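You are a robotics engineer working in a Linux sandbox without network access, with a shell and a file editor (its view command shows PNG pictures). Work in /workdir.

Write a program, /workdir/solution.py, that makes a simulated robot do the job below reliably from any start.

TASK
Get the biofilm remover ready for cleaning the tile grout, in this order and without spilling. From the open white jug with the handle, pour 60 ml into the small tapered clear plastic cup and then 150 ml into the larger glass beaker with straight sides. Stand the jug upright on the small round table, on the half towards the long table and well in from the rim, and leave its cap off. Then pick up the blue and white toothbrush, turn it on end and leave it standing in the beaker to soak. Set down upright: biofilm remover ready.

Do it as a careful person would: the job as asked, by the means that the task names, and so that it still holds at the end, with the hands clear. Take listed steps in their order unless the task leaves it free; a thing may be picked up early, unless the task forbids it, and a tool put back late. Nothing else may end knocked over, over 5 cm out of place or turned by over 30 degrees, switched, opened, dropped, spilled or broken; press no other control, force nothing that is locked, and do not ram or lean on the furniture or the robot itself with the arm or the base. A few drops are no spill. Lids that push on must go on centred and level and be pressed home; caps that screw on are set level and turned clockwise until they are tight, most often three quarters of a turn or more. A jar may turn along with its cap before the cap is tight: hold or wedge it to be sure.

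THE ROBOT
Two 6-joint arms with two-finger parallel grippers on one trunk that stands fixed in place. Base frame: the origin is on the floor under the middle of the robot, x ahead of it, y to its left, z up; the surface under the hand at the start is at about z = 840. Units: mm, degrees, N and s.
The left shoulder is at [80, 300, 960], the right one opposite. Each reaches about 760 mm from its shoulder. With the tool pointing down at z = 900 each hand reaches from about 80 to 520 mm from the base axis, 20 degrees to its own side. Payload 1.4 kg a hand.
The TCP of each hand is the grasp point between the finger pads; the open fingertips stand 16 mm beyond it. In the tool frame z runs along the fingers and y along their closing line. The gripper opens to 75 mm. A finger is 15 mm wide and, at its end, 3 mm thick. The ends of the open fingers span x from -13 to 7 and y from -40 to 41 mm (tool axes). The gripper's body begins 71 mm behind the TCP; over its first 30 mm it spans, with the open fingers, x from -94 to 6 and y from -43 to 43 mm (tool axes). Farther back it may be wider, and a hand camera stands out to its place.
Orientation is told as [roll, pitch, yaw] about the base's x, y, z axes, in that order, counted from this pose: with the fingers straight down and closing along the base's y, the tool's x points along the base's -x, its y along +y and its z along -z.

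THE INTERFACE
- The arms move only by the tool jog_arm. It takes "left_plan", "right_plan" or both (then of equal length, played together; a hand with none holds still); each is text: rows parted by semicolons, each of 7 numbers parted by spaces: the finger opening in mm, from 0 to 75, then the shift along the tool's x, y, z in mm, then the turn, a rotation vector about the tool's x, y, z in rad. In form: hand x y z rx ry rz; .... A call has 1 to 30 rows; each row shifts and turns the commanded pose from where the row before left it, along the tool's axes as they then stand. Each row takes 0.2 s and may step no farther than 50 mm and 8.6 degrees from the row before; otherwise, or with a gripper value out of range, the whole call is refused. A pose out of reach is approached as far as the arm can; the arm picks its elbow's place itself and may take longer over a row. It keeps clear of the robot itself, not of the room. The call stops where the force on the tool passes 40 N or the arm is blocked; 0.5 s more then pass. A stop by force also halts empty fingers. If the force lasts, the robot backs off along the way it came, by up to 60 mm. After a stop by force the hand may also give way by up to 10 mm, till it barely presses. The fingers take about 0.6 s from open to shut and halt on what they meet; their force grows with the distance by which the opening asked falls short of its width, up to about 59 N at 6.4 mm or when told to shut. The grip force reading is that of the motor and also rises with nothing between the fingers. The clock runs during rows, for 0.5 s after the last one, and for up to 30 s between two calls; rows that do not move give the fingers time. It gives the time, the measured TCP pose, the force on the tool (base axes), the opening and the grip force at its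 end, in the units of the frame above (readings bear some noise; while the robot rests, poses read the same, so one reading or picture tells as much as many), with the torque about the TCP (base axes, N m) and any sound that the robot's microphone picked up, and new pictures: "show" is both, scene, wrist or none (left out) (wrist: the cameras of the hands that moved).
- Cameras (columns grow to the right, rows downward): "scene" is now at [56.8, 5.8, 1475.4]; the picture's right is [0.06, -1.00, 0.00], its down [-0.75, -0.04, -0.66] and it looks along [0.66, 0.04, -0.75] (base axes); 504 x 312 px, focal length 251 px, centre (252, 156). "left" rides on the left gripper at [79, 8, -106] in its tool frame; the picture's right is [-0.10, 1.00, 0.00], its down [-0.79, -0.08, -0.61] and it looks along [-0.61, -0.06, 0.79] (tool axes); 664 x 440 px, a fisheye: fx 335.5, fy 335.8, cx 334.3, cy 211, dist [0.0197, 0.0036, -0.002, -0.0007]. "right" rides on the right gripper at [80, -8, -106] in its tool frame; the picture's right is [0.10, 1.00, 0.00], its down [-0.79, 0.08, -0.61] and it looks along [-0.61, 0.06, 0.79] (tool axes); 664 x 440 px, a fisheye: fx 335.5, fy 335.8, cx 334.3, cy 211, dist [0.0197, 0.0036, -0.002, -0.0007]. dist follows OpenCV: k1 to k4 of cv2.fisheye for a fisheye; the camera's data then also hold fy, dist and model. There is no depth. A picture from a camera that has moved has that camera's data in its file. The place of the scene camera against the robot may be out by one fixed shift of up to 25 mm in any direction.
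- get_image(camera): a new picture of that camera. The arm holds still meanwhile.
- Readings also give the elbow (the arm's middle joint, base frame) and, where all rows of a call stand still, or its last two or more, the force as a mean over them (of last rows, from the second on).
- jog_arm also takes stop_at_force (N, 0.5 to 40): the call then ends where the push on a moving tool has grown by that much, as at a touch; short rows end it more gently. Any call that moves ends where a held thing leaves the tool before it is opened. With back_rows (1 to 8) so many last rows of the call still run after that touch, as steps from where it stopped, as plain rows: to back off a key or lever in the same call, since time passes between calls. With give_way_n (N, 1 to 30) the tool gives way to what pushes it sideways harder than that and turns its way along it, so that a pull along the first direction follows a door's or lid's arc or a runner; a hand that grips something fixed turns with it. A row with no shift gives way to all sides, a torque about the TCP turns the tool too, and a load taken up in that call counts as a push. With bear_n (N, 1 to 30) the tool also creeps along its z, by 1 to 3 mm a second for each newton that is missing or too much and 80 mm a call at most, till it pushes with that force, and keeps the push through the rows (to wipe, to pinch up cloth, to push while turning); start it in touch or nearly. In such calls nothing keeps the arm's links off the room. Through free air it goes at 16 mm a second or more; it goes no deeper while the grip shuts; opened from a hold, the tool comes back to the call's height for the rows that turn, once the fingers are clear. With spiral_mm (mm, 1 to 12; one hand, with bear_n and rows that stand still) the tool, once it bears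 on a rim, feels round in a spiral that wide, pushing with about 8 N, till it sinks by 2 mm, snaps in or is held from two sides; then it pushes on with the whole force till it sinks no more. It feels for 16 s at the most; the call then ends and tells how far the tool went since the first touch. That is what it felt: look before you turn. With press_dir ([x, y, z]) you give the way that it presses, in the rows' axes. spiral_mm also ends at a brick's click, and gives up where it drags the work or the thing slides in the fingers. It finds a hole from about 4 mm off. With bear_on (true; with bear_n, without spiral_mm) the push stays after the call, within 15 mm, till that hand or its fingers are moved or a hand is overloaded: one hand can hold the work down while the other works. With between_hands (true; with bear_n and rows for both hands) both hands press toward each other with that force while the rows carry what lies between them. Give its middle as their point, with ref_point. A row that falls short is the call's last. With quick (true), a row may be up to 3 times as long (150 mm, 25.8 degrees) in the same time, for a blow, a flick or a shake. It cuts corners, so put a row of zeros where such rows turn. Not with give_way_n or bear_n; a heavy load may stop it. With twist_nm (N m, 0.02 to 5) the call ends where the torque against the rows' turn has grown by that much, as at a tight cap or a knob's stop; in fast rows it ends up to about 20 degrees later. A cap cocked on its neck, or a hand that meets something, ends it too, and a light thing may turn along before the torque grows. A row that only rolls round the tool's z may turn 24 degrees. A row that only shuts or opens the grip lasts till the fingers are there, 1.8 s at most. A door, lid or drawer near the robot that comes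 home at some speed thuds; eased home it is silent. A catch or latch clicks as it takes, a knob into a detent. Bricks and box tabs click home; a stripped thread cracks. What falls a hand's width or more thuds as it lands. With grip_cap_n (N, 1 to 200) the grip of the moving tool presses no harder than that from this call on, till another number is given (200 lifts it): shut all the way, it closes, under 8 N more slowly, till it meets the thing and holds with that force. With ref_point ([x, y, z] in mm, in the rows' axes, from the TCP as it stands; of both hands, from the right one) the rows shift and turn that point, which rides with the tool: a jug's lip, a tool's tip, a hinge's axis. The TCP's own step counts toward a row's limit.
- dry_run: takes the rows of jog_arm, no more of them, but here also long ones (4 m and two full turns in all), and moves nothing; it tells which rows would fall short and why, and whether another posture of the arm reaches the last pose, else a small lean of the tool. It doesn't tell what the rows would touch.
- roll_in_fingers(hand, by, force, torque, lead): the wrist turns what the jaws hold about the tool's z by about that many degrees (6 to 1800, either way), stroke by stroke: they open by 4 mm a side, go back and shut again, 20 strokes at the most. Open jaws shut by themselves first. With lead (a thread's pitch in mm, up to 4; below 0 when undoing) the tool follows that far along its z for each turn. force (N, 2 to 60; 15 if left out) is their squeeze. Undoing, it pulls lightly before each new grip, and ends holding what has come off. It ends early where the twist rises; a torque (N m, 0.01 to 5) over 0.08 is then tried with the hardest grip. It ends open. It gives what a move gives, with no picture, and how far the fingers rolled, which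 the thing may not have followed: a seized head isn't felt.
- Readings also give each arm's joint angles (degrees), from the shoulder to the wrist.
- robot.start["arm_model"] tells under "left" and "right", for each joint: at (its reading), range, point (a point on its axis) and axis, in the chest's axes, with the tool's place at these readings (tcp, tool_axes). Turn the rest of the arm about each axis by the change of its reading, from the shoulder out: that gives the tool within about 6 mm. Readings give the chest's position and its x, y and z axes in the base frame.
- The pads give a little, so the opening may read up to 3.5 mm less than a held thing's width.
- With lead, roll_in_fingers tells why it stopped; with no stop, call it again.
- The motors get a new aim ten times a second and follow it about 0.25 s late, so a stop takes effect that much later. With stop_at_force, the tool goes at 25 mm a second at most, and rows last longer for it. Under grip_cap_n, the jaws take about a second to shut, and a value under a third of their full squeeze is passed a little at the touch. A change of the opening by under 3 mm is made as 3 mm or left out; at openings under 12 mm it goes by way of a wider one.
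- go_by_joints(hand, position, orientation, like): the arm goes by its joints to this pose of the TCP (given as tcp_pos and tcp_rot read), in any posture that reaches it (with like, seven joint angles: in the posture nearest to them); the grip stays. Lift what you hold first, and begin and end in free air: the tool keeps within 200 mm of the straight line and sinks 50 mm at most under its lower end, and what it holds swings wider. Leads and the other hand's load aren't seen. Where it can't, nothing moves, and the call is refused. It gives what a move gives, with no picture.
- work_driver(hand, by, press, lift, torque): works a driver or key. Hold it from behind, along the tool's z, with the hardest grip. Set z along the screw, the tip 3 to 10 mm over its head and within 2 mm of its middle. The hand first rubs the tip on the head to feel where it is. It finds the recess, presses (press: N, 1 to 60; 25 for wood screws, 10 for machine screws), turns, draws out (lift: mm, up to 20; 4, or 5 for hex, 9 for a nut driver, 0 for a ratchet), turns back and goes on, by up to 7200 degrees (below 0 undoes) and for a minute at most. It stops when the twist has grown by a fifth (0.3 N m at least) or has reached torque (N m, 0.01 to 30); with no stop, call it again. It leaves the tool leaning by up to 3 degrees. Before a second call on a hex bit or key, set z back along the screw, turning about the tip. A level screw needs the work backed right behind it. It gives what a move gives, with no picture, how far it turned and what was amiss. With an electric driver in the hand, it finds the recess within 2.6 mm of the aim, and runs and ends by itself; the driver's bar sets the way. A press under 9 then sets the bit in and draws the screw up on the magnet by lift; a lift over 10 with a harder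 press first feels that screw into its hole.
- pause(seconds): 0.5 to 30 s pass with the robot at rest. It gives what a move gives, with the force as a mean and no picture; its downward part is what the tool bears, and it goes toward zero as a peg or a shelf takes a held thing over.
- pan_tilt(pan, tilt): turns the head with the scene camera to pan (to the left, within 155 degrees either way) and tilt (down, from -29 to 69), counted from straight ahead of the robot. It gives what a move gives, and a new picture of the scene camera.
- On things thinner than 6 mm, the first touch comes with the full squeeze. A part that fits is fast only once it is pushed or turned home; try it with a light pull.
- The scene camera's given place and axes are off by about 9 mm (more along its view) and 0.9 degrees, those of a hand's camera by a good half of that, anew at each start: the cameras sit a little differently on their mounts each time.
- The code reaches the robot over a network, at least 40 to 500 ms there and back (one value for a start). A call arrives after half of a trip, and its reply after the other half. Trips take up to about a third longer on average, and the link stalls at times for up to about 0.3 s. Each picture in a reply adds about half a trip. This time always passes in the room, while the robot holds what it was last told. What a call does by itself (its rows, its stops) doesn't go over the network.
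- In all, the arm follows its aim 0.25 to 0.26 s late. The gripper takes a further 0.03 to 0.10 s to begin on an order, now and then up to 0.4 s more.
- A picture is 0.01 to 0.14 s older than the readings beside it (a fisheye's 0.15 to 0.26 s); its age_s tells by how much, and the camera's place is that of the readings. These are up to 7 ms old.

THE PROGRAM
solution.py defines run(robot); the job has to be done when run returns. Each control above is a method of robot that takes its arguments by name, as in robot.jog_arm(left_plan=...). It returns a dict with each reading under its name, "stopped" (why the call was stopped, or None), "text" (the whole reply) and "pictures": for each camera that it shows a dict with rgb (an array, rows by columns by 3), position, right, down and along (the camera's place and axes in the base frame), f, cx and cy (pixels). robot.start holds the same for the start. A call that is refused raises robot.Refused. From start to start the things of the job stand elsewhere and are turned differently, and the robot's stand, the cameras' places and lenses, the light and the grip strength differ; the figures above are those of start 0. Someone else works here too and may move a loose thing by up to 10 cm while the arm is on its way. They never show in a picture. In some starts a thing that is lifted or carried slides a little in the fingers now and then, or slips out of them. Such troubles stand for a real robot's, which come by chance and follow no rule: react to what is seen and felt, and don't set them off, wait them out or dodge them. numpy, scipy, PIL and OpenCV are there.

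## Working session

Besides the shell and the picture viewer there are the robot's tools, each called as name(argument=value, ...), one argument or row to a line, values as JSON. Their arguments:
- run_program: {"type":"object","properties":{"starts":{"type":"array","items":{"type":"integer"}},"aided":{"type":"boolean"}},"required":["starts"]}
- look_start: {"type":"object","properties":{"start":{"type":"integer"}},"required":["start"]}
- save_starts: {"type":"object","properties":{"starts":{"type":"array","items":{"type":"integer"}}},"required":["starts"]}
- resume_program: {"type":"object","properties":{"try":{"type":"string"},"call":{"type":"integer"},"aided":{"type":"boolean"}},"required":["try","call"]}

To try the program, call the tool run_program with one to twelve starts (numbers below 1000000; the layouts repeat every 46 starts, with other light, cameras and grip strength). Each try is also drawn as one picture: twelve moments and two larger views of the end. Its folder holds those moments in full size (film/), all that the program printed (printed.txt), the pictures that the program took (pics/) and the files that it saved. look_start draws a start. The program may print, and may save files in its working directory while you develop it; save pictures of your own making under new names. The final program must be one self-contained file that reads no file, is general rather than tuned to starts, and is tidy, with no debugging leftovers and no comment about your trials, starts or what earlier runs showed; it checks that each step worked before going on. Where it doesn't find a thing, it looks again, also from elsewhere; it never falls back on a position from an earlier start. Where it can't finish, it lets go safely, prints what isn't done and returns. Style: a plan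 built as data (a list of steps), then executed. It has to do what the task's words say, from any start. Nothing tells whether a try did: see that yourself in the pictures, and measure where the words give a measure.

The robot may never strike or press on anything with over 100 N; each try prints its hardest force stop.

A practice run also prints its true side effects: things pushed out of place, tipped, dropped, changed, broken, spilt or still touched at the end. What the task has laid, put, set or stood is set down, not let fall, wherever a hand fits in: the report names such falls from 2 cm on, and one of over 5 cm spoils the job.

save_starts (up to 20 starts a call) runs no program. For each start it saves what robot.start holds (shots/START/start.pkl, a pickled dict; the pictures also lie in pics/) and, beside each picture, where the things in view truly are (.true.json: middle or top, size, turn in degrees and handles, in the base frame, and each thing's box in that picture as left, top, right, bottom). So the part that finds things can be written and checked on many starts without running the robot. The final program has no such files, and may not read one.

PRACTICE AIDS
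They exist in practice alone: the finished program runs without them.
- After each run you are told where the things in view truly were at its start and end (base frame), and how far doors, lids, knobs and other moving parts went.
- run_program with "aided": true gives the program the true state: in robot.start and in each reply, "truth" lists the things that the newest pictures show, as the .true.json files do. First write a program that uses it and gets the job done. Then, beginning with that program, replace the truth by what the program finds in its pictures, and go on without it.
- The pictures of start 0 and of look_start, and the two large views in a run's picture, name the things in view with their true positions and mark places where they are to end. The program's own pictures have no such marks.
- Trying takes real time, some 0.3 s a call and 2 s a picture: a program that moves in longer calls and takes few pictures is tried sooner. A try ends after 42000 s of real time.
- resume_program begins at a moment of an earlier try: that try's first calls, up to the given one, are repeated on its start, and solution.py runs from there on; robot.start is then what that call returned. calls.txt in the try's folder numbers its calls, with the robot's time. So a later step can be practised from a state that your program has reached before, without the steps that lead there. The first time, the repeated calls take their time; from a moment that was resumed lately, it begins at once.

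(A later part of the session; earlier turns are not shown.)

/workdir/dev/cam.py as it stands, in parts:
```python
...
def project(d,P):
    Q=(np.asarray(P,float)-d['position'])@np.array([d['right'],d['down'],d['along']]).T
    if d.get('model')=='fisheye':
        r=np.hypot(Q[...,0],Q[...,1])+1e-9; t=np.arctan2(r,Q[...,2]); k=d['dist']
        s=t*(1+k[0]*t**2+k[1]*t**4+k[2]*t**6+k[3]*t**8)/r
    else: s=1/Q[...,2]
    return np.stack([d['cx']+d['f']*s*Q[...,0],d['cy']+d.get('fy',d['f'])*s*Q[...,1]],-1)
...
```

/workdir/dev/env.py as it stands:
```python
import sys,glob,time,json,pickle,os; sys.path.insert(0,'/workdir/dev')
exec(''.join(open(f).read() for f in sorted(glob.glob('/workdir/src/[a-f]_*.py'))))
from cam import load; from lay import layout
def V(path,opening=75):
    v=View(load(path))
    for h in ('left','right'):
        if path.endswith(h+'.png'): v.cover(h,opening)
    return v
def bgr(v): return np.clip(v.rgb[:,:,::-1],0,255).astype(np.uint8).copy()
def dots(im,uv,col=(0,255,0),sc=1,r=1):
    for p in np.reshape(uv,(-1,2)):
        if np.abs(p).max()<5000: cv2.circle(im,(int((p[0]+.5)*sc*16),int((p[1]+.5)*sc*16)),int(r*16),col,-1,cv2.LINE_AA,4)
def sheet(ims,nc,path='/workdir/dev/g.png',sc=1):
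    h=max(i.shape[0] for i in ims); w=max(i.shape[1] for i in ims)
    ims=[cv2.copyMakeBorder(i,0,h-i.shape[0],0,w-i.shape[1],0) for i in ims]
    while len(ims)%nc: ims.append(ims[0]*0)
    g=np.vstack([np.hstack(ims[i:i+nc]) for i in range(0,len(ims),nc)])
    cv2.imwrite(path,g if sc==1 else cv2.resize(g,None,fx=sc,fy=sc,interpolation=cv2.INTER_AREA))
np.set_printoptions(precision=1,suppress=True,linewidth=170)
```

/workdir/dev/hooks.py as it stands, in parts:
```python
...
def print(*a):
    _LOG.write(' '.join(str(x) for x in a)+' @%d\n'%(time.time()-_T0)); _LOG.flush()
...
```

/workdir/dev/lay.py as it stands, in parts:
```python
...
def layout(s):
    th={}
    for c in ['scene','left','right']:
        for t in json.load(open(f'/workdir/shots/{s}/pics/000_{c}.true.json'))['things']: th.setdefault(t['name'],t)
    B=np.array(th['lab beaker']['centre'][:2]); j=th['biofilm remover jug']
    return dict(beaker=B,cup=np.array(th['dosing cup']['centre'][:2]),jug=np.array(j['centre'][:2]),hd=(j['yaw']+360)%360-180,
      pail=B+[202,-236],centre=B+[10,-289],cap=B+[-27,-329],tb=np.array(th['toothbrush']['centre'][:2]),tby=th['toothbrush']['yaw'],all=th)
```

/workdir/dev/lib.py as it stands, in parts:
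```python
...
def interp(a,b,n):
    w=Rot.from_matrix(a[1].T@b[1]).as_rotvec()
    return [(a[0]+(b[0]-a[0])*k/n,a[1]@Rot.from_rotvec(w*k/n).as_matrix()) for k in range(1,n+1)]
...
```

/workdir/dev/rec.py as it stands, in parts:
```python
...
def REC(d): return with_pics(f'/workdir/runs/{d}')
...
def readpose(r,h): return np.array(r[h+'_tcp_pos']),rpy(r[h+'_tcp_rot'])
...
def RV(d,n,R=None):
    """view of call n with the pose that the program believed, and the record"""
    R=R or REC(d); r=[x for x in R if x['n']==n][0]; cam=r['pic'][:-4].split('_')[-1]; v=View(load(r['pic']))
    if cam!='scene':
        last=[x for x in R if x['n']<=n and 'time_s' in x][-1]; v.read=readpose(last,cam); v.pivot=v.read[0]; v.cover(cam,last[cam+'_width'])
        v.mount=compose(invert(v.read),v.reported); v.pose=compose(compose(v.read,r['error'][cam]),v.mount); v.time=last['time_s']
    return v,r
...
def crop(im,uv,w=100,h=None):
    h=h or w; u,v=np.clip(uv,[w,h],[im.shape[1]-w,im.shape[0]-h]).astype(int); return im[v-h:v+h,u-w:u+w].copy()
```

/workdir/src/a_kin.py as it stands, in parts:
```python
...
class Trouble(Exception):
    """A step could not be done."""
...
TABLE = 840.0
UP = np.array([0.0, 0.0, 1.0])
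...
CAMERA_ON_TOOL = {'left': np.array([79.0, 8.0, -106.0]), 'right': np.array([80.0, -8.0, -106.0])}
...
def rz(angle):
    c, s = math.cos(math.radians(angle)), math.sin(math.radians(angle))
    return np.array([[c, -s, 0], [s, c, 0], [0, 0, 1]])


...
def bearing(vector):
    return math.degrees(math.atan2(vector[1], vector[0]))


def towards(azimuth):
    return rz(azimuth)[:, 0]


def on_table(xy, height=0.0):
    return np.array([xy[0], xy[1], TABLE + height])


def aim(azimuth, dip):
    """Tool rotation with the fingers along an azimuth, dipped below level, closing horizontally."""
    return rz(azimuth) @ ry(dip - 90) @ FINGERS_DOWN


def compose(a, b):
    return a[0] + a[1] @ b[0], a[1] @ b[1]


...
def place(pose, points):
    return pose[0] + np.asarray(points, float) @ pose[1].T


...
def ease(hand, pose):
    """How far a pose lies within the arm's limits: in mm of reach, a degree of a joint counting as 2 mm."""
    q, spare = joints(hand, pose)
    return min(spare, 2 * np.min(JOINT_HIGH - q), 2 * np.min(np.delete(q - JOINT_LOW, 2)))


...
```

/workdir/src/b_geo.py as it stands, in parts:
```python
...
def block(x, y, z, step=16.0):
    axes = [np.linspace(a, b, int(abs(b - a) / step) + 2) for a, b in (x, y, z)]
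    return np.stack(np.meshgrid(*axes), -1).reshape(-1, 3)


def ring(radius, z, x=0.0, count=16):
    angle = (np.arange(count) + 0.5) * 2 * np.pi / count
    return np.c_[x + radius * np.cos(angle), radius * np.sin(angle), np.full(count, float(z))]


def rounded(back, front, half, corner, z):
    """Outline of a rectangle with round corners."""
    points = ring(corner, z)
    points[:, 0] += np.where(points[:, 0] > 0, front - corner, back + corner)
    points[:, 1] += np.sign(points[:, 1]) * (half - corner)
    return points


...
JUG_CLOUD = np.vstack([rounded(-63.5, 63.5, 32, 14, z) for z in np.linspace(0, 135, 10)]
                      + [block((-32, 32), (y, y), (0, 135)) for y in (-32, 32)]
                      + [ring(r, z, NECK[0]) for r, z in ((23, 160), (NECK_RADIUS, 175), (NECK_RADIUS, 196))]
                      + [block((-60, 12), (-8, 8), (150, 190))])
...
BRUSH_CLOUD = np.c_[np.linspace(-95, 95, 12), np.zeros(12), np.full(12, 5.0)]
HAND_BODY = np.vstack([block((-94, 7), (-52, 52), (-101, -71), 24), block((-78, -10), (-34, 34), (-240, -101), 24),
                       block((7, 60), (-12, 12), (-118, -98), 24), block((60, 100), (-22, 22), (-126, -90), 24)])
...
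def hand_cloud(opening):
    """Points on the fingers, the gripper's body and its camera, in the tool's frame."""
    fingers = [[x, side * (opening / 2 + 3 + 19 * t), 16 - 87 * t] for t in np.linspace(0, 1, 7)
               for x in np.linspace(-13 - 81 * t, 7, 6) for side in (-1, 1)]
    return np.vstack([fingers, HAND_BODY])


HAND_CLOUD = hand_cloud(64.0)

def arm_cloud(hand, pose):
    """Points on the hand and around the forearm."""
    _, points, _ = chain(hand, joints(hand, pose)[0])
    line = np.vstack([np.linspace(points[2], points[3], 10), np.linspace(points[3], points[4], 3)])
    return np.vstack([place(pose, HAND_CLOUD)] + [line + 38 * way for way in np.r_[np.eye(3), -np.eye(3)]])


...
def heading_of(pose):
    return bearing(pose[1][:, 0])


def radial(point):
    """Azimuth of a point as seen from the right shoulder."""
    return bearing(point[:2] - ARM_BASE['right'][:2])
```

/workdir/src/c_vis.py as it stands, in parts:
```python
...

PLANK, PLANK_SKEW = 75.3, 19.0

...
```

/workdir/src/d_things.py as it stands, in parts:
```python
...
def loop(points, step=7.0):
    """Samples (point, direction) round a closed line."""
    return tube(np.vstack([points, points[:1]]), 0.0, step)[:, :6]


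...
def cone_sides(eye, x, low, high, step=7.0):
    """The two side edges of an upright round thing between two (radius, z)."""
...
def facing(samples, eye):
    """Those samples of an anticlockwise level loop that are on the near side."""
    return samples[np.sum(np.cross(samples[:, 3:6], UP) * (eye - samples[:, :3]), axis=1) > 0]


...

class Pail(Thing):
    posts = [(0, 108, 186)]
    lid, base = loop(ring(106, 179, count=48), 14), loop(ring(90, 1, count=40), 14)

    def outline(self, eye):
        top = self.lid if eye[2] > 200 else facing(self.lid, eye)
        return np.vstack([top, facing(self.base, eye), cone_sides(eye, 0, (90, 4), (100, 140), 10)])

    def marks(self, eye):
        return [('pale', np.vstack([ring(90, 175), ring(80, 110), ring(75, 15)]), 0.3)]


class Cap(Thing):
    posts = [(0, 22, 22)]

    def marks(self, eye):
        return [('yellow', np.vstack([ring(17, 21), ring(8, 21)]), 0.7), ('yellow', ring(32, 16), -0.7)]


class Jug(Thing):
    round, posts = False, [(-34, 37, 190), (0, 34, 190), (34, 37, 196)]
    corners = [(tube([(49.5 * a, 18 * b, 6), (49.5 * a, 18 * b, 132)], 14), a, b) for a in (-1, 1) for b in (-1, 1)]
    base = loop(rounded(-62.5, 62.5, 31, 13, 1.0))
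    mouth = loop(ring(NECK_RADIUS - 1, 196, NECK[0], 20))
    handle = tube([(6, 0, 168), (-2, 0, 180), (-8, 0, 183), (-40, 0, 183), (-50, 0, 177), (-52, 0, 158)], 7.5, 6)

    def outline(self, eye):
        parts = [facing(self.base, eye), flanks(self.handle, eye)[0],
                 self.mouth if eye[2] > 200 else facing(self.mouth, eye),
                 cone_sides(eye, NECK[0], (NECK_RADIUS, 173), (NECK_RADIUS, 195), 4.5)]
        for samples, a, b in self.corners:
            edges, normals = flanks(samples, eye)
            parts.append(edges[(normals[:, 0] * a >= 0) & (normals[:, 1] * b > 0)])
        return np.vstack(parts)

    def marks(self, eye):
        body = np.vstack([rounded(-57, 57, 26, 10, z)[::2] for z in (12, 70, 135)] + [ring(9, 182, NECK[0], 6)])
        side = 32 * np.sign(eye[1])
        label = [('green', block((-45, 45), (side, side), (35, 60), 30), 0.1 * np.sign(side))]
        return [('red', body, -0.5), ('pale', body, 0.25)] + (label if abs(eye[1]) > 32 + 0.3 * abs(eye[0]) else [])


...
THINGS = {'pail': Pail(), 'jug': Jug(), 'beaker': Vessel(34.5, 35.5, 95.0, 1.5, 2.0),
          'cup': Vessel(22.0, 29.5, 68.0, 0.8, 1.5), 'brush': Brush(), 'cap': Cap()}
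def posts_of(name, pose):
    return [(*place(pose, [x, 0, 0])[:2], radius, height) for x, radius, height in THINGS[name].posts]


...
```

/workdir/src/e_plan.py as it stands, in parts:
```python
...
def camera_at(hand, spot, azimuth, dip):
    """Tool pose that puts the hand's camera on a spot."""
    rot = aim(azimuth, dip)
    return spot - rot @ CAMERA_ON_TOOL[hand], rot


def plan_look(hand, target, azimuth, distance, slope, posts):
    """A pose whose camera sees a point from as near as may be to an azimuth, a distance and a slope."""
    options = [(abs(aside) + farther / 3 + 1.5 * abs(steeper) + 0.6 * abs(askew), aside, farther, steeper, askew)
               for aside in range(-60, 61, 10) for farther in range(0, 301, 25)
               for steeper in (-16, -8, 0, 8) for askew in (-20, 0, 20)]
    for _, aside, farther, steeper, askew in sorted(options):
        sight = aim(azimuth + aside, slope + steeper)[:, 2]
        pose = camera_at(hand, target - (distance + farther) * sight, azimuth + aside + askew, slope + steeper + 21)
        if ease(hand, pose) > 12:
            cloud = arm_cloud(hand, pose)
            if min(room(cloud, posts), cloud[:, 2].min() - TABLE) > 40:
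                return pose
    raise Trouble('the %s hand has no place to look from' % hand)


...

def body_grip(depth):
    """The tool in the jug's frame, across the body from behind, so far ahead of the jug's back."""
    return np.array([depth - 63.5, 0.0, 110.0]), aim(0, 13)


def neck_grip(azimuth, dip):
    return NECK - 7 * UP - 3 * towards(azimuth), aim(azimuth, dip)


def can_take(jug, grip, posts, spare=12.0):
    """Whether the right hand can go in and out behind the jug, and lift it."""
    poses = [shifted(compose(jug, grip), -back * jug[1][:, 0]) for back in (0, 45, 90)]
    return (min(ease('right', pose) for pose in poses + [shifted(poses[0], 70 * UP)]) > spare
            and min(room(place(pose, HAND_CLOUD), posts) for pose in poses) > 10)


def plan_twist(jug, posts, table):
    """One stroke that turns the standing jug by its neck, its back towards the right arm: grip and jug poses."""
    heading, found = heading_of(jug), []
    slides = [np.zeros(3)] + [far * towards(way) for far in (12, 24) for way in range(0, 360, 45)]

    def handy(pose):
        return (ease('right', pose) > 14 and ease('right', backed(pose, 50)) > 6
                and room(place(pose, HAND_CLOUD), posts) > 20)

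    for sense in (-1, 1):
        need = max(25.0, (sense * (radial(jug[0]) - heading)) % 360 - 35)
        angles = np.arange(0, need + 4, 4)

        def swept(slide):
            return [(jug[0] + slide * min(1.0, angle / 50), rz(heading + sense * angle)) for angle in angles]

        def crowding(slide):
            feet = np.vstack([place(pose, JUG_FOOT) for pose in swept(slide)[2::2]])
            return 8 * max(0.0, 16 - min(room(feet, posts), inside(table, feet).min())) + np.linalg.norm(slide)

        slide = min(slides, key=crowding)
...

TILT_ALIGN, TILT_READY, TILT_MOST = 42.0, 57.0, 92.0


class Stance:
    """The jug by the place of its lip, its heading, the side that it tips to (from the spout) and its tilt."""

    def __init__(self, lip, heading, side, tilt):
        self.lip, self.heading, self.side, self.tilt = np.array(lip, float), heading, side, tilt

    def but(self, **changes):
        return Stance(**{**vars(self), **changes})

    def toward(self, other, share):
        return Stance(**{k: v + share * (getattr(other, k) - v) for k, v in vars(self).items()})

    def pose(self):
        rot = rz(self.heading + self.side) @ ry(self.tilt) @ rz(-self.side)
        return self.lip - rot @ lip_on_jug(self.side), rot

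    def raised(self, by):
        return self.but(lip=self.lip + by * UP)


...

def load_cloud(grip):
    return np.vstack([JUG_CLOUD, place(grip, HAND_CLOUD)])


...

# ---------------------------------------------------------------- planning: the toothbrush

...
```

View /workdir/dev/g.png

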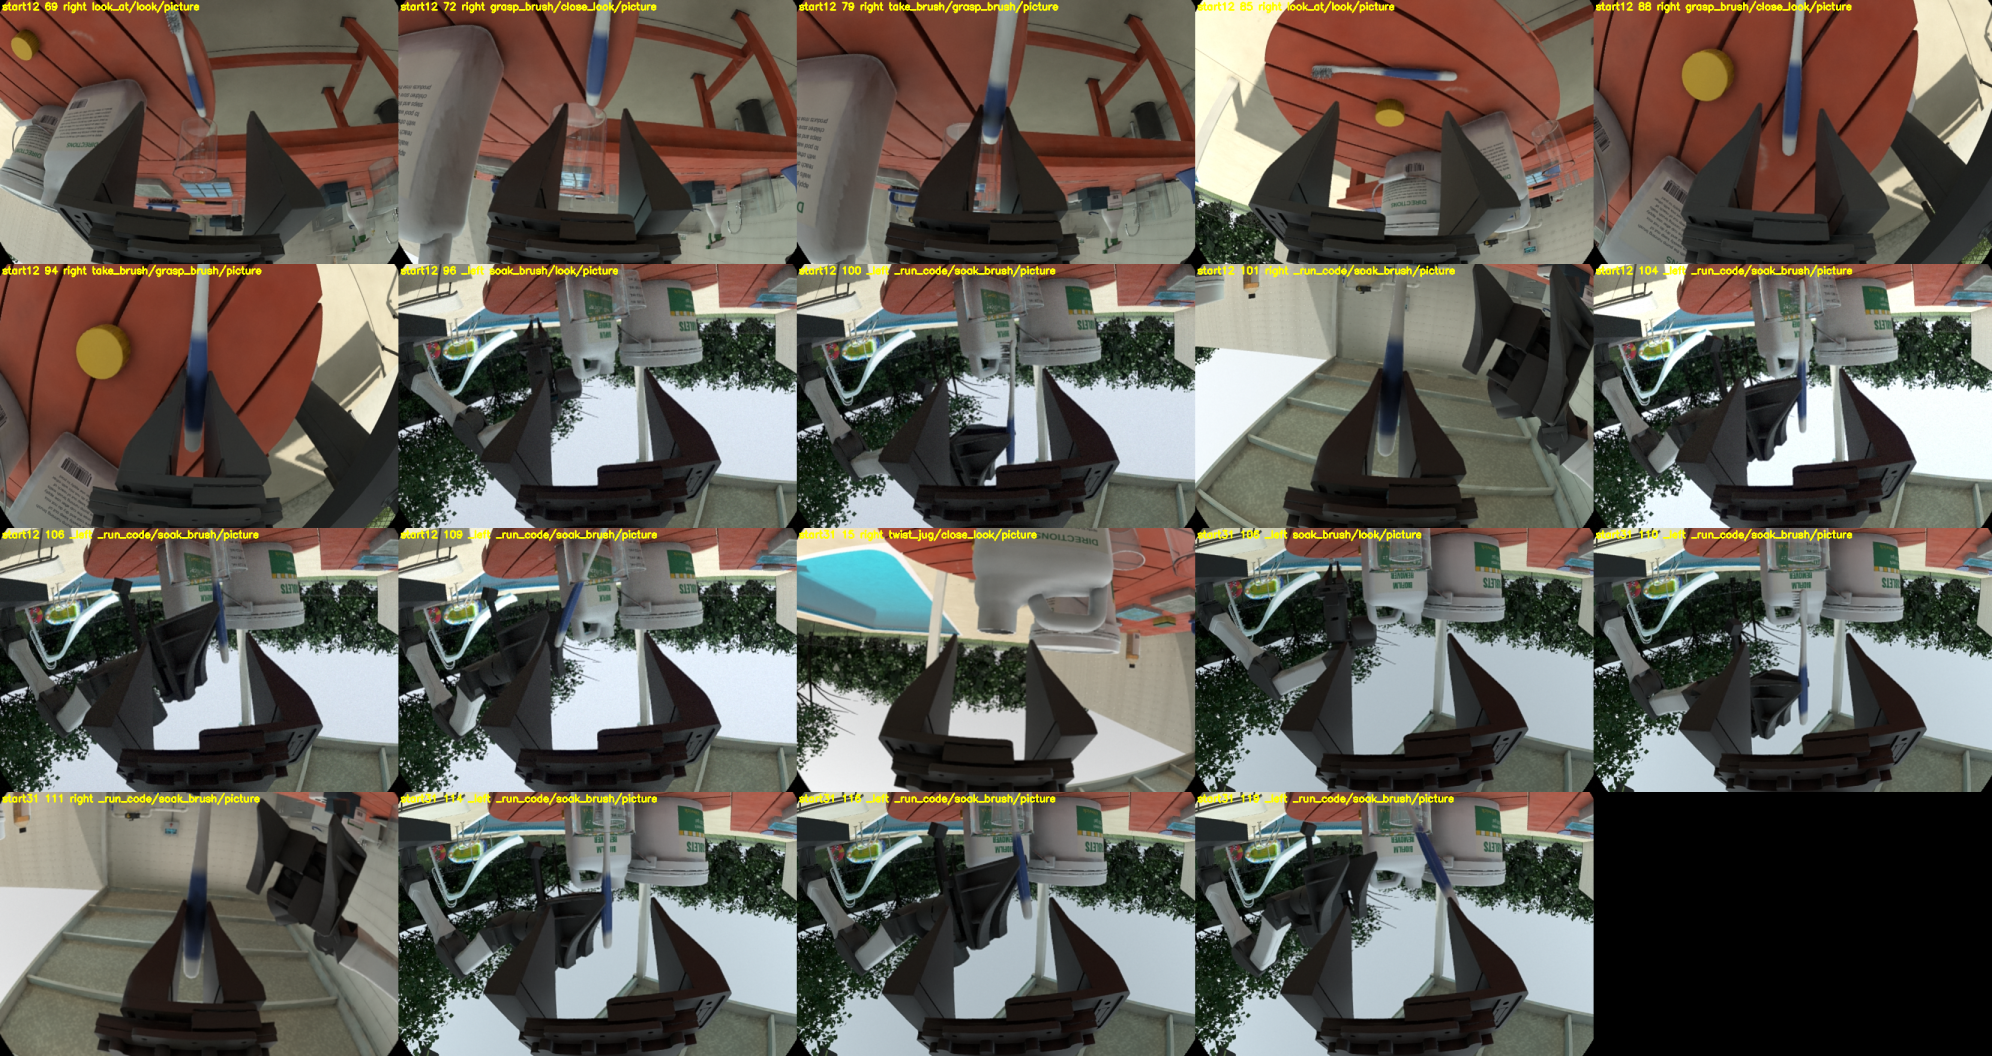

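```bash
cd /workdir; cp -r src /tmp/src_ctx5; mkdir -p bak; cp -r src bak/src_ctx5; python3 - <<'E'
import re
p='/workdir/src/e_plan.py'; s=open(p).read()
def sub(a,b,new):
    global s
    i=s.index(a); j=s.index(b,i) if b else len(s); s=s[:i]+new+s[j:]
s=s.replace("slope + steeper + 21)","slope + steeper + 27)")
sub("def body_grip(depth):","def neck_grip",'''def body_grip(depth, dip):
    """The tool in the jug's frame, across the body from behind, so far ahead of the jug's back."""
    return np.array([depth - 63.5, 0.0, 122.0 - 0.9 * dip]), aim(0, dip)


BODY_GRIPS = [body_grip(depth, dip) for depth in (46, 38) for dip in (13, 0)]


''')
sub("def plan_twist","    def handy",'''def plan_twist(jug, body, posts, table):
    """One stroke that turns the standing jug by its neck towards where a body grip can take it: grip and jug poses."""
    heading, found = heading_of(jug), []
    slides = [np.zeros(3)] + [far * towards(way) for far in (12, 24) for way in range(0, 360, 45)]

''')
s=s.replace('''        need = max(25.0, (sense * (radial(jug[0]) - heading)) % 360 - 35)
        angles = np.arange(0, need + 4, 4)
''','''        good = [can_take((jug[0], rz(heading + sense * angle)), body, posts) for angle in range(0, 360, 4)]
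        need = 4 * max(range(4, 90), key=lambda k: sum(good[k - 3:k + 4]) - k / 90)
        angles = np.arange(0, need + 4, 4)
''')
sub("TILT_ALIGN, TILT_READY","class Stance",'''TILT_ALIGN, LIP_GAP, LIP_AHEAD = 42.0, 21.0, 3.0


''')
sub("def load_cloud","# ---------------------------------------------------------------- planning: the toothbrush",'''class Site:
    """What the held jug has to keep clear of: the low things, which it is lifted over, and the pail."""

    def __init__(self, places, grip):
        self.grip, self.cloud = grip, np.vstack([JUG_CLOUD, place(grip, HAND_CLOUD)])
        self.pail = places['pail'][0]
        self.low = [post for name in places if name not in ('pail', 'jug') for post in posts_of(name, places[name])]

    def spare(self, stance):
        return ease('right', compose(stance.pose(), self.grip))

    def free(self, stance):
        return THINGS['pail'].room(place(stance.pose(), self.cloud) - self.pail)

    def headroom(self, stance, side, floor):
        return headroom(place(stance.pose(), self.cloud), self.low, side, floor)

    def carry(self, start, goal, margin=28.0):
        """Stances from one to another, lifted so that the whole way between them is clear; None if there is none."""
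        legs = int(max(np.linalg.norm((goal.lip - start.lip)[:2]) / 90, abs(goal.heading - start.heading) / 25,
                       abs(goal.tilt - start.tilt) / 22)) + 1
        wanted = min(12.0, self.free(start) - 3, self.free(goal) - 3)
        for detour in (0, 30, 60, 90, 120):
            fine = []
            for share in np.linspace(0, 1, 4 * legs + 1):
                stance = start.toward(goal, share)
                stance = stance.but(lip=stance.lip - detour * math.sin(math.pi * share) * towards(radial(stance.lip)))
                fine.append(stance.raised(TABLE - place(stance.pose(), self.cloud)[:, 2].min()))
            lifts = [margin - self.headroom(stance, 20, 10.0) for stance in fine]
            way = [fine[k].raised(max(lifts[max(0, k - 4):k + 5])) for k in range(0, len(fine), 4)]
            between = [way[k // 4].toward(way[min(legs, k // 4 + 1)], k % 4 / 4) for k in range(1, len(fine))]
            if min(map(self.free, between)) > max(wanted, 0) and min(map(self.spare, way)) > 0:
                return way
        return None


class Pour:
    """A way of pouring: the lip stays over the middle of a vessel, as low as the jug and the hand allow."""

    def __init__(self, site, name, vessel, heading, side):
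        self.site, self.name, self.heading, self.side = site, name, heading, side
        self.onset = float(np.interp(side, [20, 40, 60, 80, 100], [55.5, 59.2, 65.3, 72.9, 79.7]))
        self.ml_a_degree = float(np.interp(side, [20, 60, 90], [36, 30, 28]))
        self.onset += (name == 'beaker') * 60 / self.ml_a_degree
        self.lip = on_table(vessel, THINGS[name].height + LIP_GAP) + LIP_AHEAD * towards(heading + side)
        self.lip = max((self.at(self.onset + more).lip for more in (2, 9)), key=lambda lip: lip[2])

    def at(self, tilt):
        stance = Stance(self.lip, self.heading, self.side, tilt)
        margin = np.interp(self.onset - tilt, [0, 30], [9, 22])
        return stance.raised(max(0.0, margin - self.site.headroom(stance, margin / 2, 5.0)))

    def stances(self):
        return [self.at(tilt) for tilt in (TILT_ALIGN, self.onset - 9, self.onset + 2, self.onset + 9)]


def plan_pours(site, name, vessel):
    """Cost and way of the pours that clear everything, the lowest and roomiest first."""
    ahead, found = radial(vessel), []
    for side in range(30, 101, 10):
        for heading in ahead + np.arange(-52, 45, 4):
            rough = Stance(on_table(vessel, 115), heading, side, 48 + 0.3 * side)
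            if site.spare(rough) > -8 and site.free(rough) > -15:
                pour = Pour(site, name, vessel, heading, side)
                stances = pour.stances()[1:]
                spare, free = min(map(site.spare, stances)), min(map(site.free, stances))
                if spare > 1 and free > 2:
                    found.append((pour.lip[2] - TABLE + 0.3 * abs(90 - side) + 0.1 * abs(heading - ahead)
                                  + max(0, 20 - free) ** 2 / 8 + max(0, 16 - spare) ** 2 / 8, pour))
    return sorted(found, key=lambda one: one[0])


def plan_watch(vessel, busy, posts, top=0.0):
    """A pose for the left hand from which it sees into a vessel (x, y, radius, height) against the bare table.

    The hand and its line of sight keep clear of the busy points.
    """
    tree, foot = cKDTree(busy), on_table(vessel)
    others = np.array([post for post in posts if np.hypot(post[0] - vessel[0], post[1] - vessel[1]) > 1])
    options = []
    for azimuth in range(80, 205, 5):
        marks = foot + block((-0.8 * vessel[2],) * 2, (-15, 15), (0.2 * vessel[3], 0.55 * vessel[3]))[::2] @ rz(azimuth).T
        for height in (110, 135, 160, 185, 210):
            for distance in range(200, 480, 12):
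                eye = foot + distance * towards(azimuth) + height * UP
                dip = math.degrees(math.atan2(height, distance - vessel[2])) + 7
                poses = [camera_at('left', eye, azimuth + 180 + askew, dip) for askew in (0, -7, 7)]
                pose = next((pose for pose in poses if ease('left', pose) > 10), None)
                if pose is not None:
                    rays = eye + (marks - eye)[:, None] * np.linspace(0.1, 1.5, 30)[:, None]
                    hits = ((np.linalg.norm(rays[..., None, :2] - others[:, :2], axis=-1) < others[:, 2])
                            & (np.abs(rays[..., None, 2] - TABLE - others[:, 3] / 2) < others[:, 3] / 2)).any(-1)
                    hidden = tree.query(rays[:, :16].reshape(-1, 3), distance_upper_bound=16)[0].min() < 15
                    options.append((math.hypot(distance, height) + 4 * max(0, 42 - dip) + 300 * hidden
                                    + 130 * hits[:, :19].any(1).mean() + 150 * hits[:, 19:].any(1).mean(), pose))
    for _, pose in sorted(options, key=lambda one: one[0]):
        cloud = arm_cloud('left', pose)
        if room(cloud, posts) > 25 and tree.query(cloud, distance_upper_bound=45)[0].min() > 40:
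            return pose
    raise Trouble('the left hand has no place to watch from')


''')
s=s.replace("def plan_watch(vessel, busy, posts, top=0.0):","def plan_watch(vessel, busy, posts):")
open(p,'w').write(s)

p='/workdir/src/d_things.py'; s=open(p).read()
sub("class Pail(Thing):","class Cap(Thing):",'''class Pail(Thing):
    posts, sure = [(0, 116, 182)], 0.4
    lid, base = loop(ring(106, 179, count=48), 14), loop(ring(89, 1, count=40), 14)
    bands = np.vstack([loop(ring(radius, z, count=48), 14) for radius, z in ((108, 156), (103, 132))])

    def outline(self, eye):
        top = self.lid if eye[2] > 200 else facing(self.lid, eye)
        return np.vstack([top, facing(self.bands, eye), facing(self.base, eye),
                          cone_sides(eye, 0, (90, 4), (99, 128), 10)])

    def marks(self, eye):
        return [('pale', np.vstack([ring(90, 175), ring(80, 110), ring(75, 15)]), 0.3)]

    def room(self, points):
        """Least distance from the tapering pail of points in its frame."""
        radius = np.interp(points[:, 2], [0, 45, 60, 130, 150], [91, 94, 103, 104, 108])
        return np.min(np.maximum(np.hypot(points[:, 0], points[:, 1]) - radius, points[:, 2] - 182))


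''')
s=s.replace("base = loop(rounded(-62.5, 62.5, 31, 13, 1.0))","base = loop(rounded(-61, 61, 29.5, 12, 1.5))")
open(p,'w').write(s)
p='/workdir/src/c_vis.py'; s=open(p).read(); s=s.replace("PLANK, PLANK_SKEW = 75.3, 19.0","PLANK, PLANK_SKEW = 72.6, 18.6"); open(p,'w').write(s)
E
cat > dev/plan8.py <<'E'
exec(open('/workdir/dev/env.py').read())
def places(s):
    L=layout(s); return {'pail':(on_table(L['pail']),rz(0)),'jug':(on_table(L['jug']),rz(L['hd'])),'beaker':(on_table(L['beaker']),rz(0)),'cup':(on_table(L['cup']),rz(0)),'cap':(on_table(L['cap']),rz(0)),'brush':(on_table(L['tb']),rz(L['tby']))},(on_table(L['beaker']+[72,-228]),rz(45))
if __name__=='__main__':
  for s in map(int,sys.argv[1:]) if sys.argv[1:] else range(46):
    P,table=places(s); row=[]; t0=time.time(); B=[]
    for g in BODY_GRIPS:
        site=Site(P,g); pl=[plan_pours(site,n,P[n][0]) for n in('cup','beaker')]; c=[p[0][0] if p else 999 for p in pl]; row.append('%3.0f/%3.0f'%tuple(c)); B.append((c[0]+.5*c[1],pl,site))
    _,pl,site=min(B,key=lambda b:b[0]); t1=time.time()
    posts=[p for n in P if n!='jug' for p in posts_of(n,P[n])]
    for n,p in zip(('cup','beaker'),pl):
        if not p: continue
        p=p[0][1]; S=p.stances(); busy=np.vstack([np.vstack([place(x.pose(),JUG_CLOUD),arm_cloud('right',compose(x.pose(),site.grip))]) for x in S])
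        w=plan_watch(posts_of(n,P[n])[0],busy,posts); e=place(w,CAMERA_ON_TOOL['left'])-P[n][0]
        row.append('| z%3.0f s%3d h%3.0f e%2.0f f%2.0f w az%3.0f d%3.0f h%3.0f'%(p.lip[2]-840,p.side,p.heading,min(map(site.spare,S)),min(99,min(map(site.free,S))),bearing(e)%360,np.hypot(*e[:2]),e[2]))
    print('%2d'%s,' '.join(row),'%.0f %.0fs'%(t1-t0,time.time()-t1),flush=True)
E
time python3 dev/plan8.py 0 1 2 6 8 9 12 13 19 26 27 30 33 34 36 39
```

```text
 0 113/117 106/117 110/117  97/117 | z 92 s 80 h -0 e90 f21 w az120 d272 h135 | z116 s 90 h 23 e45 f18 w az105 d212 h110 3 1s
 1  92/117  92/117  92/117  92/117 | z 89 s 90 h -1 e66 f19 w az115 d296 h160 | z116 s 90 h 23 e57 f18 w az105 d212 h110 1 2s
 2 999/117 139/117 999/117 136/117 | z103 s 70 h -1 e17 f 6 w az135 d344 h185 | z116 s 90 h 22 e50 f19 w az115 d212 h110 1 1s
 6 999/117 150/117 999/117 144/117 | z107 s 70 h -1 e11 f 6 w az135 d344 h185 | z116 s 90 h 22 e50 f19 w az115 d212 h110 1 1s
 8 999/116 163/116 999/116 156/116 | z117 s 70 h-11 e 5 f 9 w az130 d380 h210 | z116 s 90 h 21 e36 f21 w az110 d212 h110 1 1s
 9 999/117 999/117 999/117 999/117 | z116 s 90 h 20 e62 f24 w az115 d212 h110 1 1s
12  93/118  93/118  93/118  93/118 | z 89 s 90 h-14 e61 f15 w az125 d332 h210 | z116 s 90 h 15 e59 f36 w az105 d212 h110 1 1s
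13 135/117 113/117 125/117 111/117 | z103 s 70 h  4 e45 f18 w az130 d320 h160 | z116 s 90 h 22 e50 f19 w az115 d212 h110 1 1s
19 192/118 124/118 185/118 122/118 | z 94 s 70 h -4 e14 f 5 w az120 d308 h135 | z116 s 90 h 20 e58 f24 w az105 d212 h110 1 1s
26 999/117 167/117 999/117 150/117 | z116 s 70 h  1 e 5 f11 w az125 d320 h160 | z116 s 90 h 23 e45 f18 w az105 d212 h110 1 1s
27 999/118 139/118 203/118 132/118 | z 97 s 70 h -2 e 4 f11 w az120 d296 h135 | z116 s 90 h 20 e58 f24 w az105 d212 h110 1 1s
30 999/117 188/117 999/117 180/117 | z136 s 80 h-12 e 2 f11 w az125 d332 h160 | z116 s 90 h 23 e45 f18 w az105 d212 h110 1 1s
33 999/117 173/117 999/117 170/117 | z127 s 80 h-14 e16 f 3 w az135 d368 h210 | z116 s 90 h 23 e45 f18 w az105 d212 h110 1 1s
34 999/117 195/117 999/117 187/117 | z156 s 90 h-19 e 9 f 7 w az125 d356 h185 | z116 s 90 h 23 e45 f18 w az120 d212 h110 1 1s
36 999/117 145/117 188/117 131/117 | z116 s 70 h  2 e 9 f19 w az130 d332 h160 | z116 s 90 h 22 e50 f19 w az115 d212 h110 1 1s
39 999/117 166/117 999/117 152/117 | z107 s 70 h -7 e 4 f 8 w az120 d296 h110 | z116 s 90 h 23 e45 f18 w az105 d212 h110 1 1s
real	0m40.597s
user	0m40.650s
sys	0m0.105s
```

```bash
cd /workdir; python3 - <<'E'
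exec(open('/workdir/dev/rec.py').read())
ims=[]
for d,n,h in (('022_start12',101,'left'),('022_start31',111,'left'),('022_start12',106,'right'),('022_start31',116,'right')):
    R=REC(d); v,r=RV(d,n,R); last=[x for x in R if x['n']<=n and 'time_s' in x][-1]; p=compose(readpose(last,h),r['error'][h]); sc=3
    im=cv2.resize(np.clip(255*(bgr(v)/255)**.5,0,255).astype(np.uint8),None,fx=sc,fy=sc,interpolation=cv2.INTER_CUBIC)
    c=hand_cloud(last[h+'_width']); dots(im,v.project(place(p,c[:84])),(0,255,0),sc,1.5); dots(im,v.project(place(p,HAND_BODY[HAND_BODY[:,2]==-71])),(0,0,255),sc,1.5)
    ims.append(crop(im,v.project(place(p,[-30,0,-70]))*sc,440,400))
sheet(ims,2)
E
```

```text
(no output)
```

View /workdir/dev/g.png

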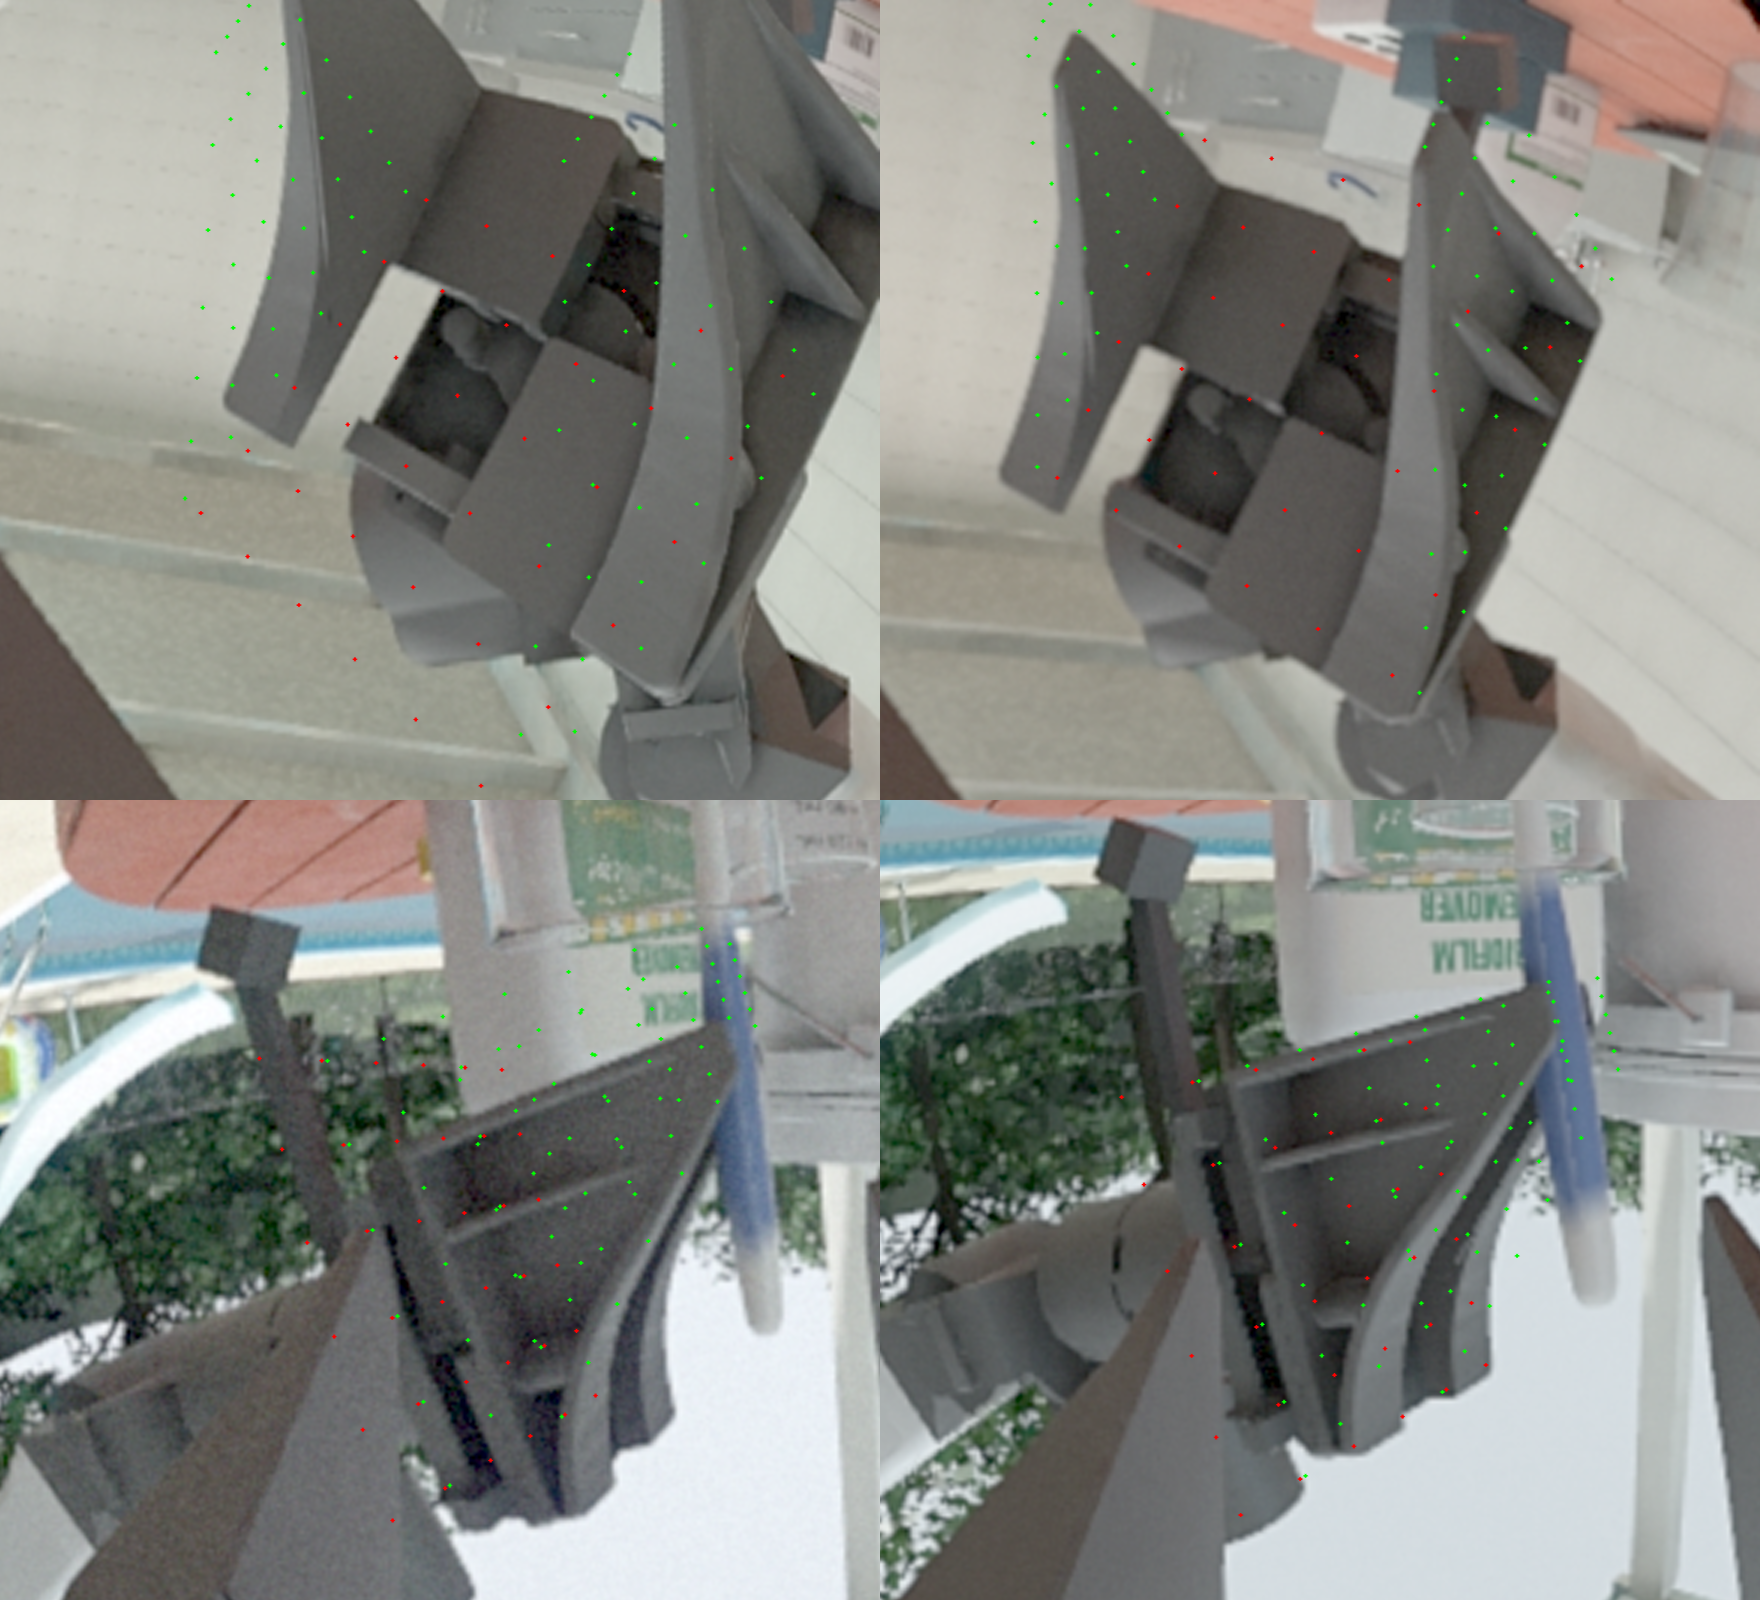

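```bash
cd /workdir; sed -i 's/block((-94, 7), (-52, 52), (-101, -71), 24)/block((-94, 7), (-44, 44), (-101, -71), 24)/; s/HAND_CLOUD = hand_cloud(64.0)/HAND_CLOUD = hand_cloud(62.0)/' src/b_geo.py
sed -i 's/np.interp(points\[:, 2\], \[0, 45, 60, 130, 150\], \[91, 94, 103, 104, 108\])/np.interp(points[:, 2], [0, 125, 150], [90, 100, 108])/' src/d_things.py
sed -i 's/for more in (2, 9))/for more in (2, 8))/; s/self.onset + 2, self.onset + 9)/self.onset + 2, self.onset + 8)/; s/np.arange(-52, 45, 4)/np.arange(-51, 45, 3)/; s/TILT_ALIGN, LIP_GAP, LIP_AHEAD = 42.0, 21.0, 3.0/TILT_ALIGN, LIP_GAP, LIP_AHEAD = 42.0, 21.0, 2.0/; s/for depth in (46, 38) for dip/for depth in (46, 37) for dip/; s/range(30, 101, 10)/range(30, 101, 5)/; s/if spare > 1 and free > 2:/if spare > 0 and free > 3:/' src/e_plan.py
time python3 dev/plan8.py 2 6 8 9 13 19 26 27 30 33 34 36 39; python3 - <<'E'
exec(open('/workdir/dev/plan8.py').read().split("if __name__")[0])
P,_=places(9); print(P['cup'][0],P['beaker'][0],P['pail'][0]); site=Site(P,BODY_GRIPS[3])
for side in range(0,101,10):
    row=[]
    for hd in range(-20,50,7):
        p=Pour(site,'cup',P['cup'][0],hd,side); S=p.stances()[1:]; row.append('%3.0f/%3.0f/%3.0f'%(p.lip[2]-840,min(map(site.spare,S)),min(map(site.free,S))))
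    print('%3d'%side,'  '.join(row))
E
```

```text
 2 999/117 119/117 195/117 115/117 | z102 s 70 h -2 e17 f14 w az135 d356 h185 | z116 s 90 h 20 e49 f23 w az115 d212 h110 5 2s
 6 999/117 135/117 999/117 122/117 | z106 s 70 h -2 e11 f14 w az135 d344 h185 | z116 s 90 h 20 e49 f23 w az115 d212 h110 4 2s
 8 999/116 133/116 220/116 129/116 | z103 s 65 h -4 e13 f 9 w az130 d356 h185 | z116 s 90 h 22 e36 f20 w az110 d212 h110 4 1s
 9 999/117 999/117 999/117 999/117 | z116 s 90 h 20 e64 f24 w az115 d212 h110 2 1s
13 119/117 107/117 111/117 107/117 | z 98 s 65 h  8 e34 f26 w az130 d320 h160 | z116 s 90 h 20 e52 f23 w az115 d212 h110 3 1s
19 189/118 113/118 168/118 111/118 | z 94 s 70 h -6 e10 f 8 w az120 d308 h135 | z116 s 90 h 21 e58 f22 w az105 d212 h110 2 1s
26 999/117 143/117 999/117 132/117 | z115 s 70 h  1 e 8 f16 w az130 d320 h185 | z116 s 90 h 22 e45 f20 w az105 d212 h110 2 1s
27 999/118 114/118 207/118 110/118 | z 95 s 70 h -1 e11 f13 w az120 d296 h135 | z116 s 90 h 21 e58 f22 w az105 d212 h110 2 1s
30 999/117 169/117 999/117 153/117 | z122 s 75 h -6 e 4 f14 w az130 d332 h185 | z116 s 90 h 22 e45 f20 w az105 d212 h110 2 1s
33 999/117 143/117 999/117 135/117 | z106 s 70 h -5 e 8 f10 w az135 d356 h210 | z116 s 90 h 22 e45 f20 w az105 d212 h110 2 1s
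34 999/117 180/117 999/117 166/117 | z122 s 75 h -2 e11 f 4 w az125 d296 h135 | z116 s 90 h 22 e45 f20 w az120 d212 h110 2 1s
36 200/117 124/117 181/117 117/117 | z105 s 65 h 10 e15 f15 w az130 d320 h160 | z116 s 90 h 20 e49 f23 w az115 d212 h110 2 1s
39 999/117 134/117 999/117 123/117 | z103 s 70 h -6 e12 f11 w az135 d356 h210 | z116 s 90 h 22 e45 f20 w az105 d212 h110 2 1s
[783.  26. 840.] [656.  67. 840.] [ 858. -169.  840.]
  0 212/-243/ 91  212/-229/ 90  212/-216/ 88  211/-206/ 87  196/-191/ 85  171/-173/ 81  122/-149/ 64  122/-149/ 55  122/-153/ 48  122/-159/ 39
 10 215/-257/ 89  215/-241/ 88  207/-222/ 86  192/-201/ 85  125/-160/ 83  125/-151/ 79  125/-146/ 72  125/-143/ 64  125/-143/ 55  125/-146/ 43
 20 217/-262/ 87  204/-236/ 86  164/-198/ 83  127/-166/ 81  127/-151/ 75  127/-140/ 67  127/-131/ 61  127/-125/ 53  127/-123/ 41  127/-124/ 26
 30 187/-250/ 85  155/-213/ 81  124/-178/ 79  124/-157/ 72  124/-139/ 64  124/-124/ 57  124/-113/ 48  124/-104/ 35  124/-100/ 18  124/-99/ -0
 40 141/-223/ 79  125/-189/ 75  120/-160/ 69  120/-136/ 61  120/-115/ 54  120/-97/ 43  120/-83/ 28  120/-74/ 11  120/-68/ -8  120/-67/-30
 50 122/-200/ 73  113/-163/ 67  113/-133/ 59  113/-105/ 52  113/-82/ 38  113/-63/ 22  113/-49/  4  113/-39/-16  113/-34/-38  113/-33/-62
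 60 118/-165/ 66  114/-126/ 58  105/-91/ 48  104/-63/ 33  104/-40/ 16  104/-22/ -3  104/ -9/-25  104/ -1/-47  104/  2/-70  104/  0/-86
 70 121/-115/ 53  117/-77/ 42  110/-45/ 27  106/-20/  9  100/  0/-10   95/ 16/-32   94/ 26/-55   94/ 30/-78   94/ 30/-88   94/ 21/-88
 80 130/-54/ 31  126/-26/ 16  125/ -3/ -1  119/ 16/-20  115/ 31/-42  111/ 41/-66   92/ 48/-85   92/ 48/-84   92/ 40/-90   92/ 28/-91
 90 147/-12/  8  143/  9/-12  143/ 26/-32  139/ 40/-49  137/ 48/-70   89/ 53/-88   89/ 52/-84   89/ 46/-85   89/ 35/-89   89/ 19/-90
100 165/  5/-24  163/ 23/-43  162/ 36/-58  159/ 44/-72   98/ 44/-80   92/ 41/-87   92/ 34/-89   92/ 22/-93   92/  6/-91  109/-13/-92
real	0m51.011s
user	0m51.097s
sys	0m0.080s
```

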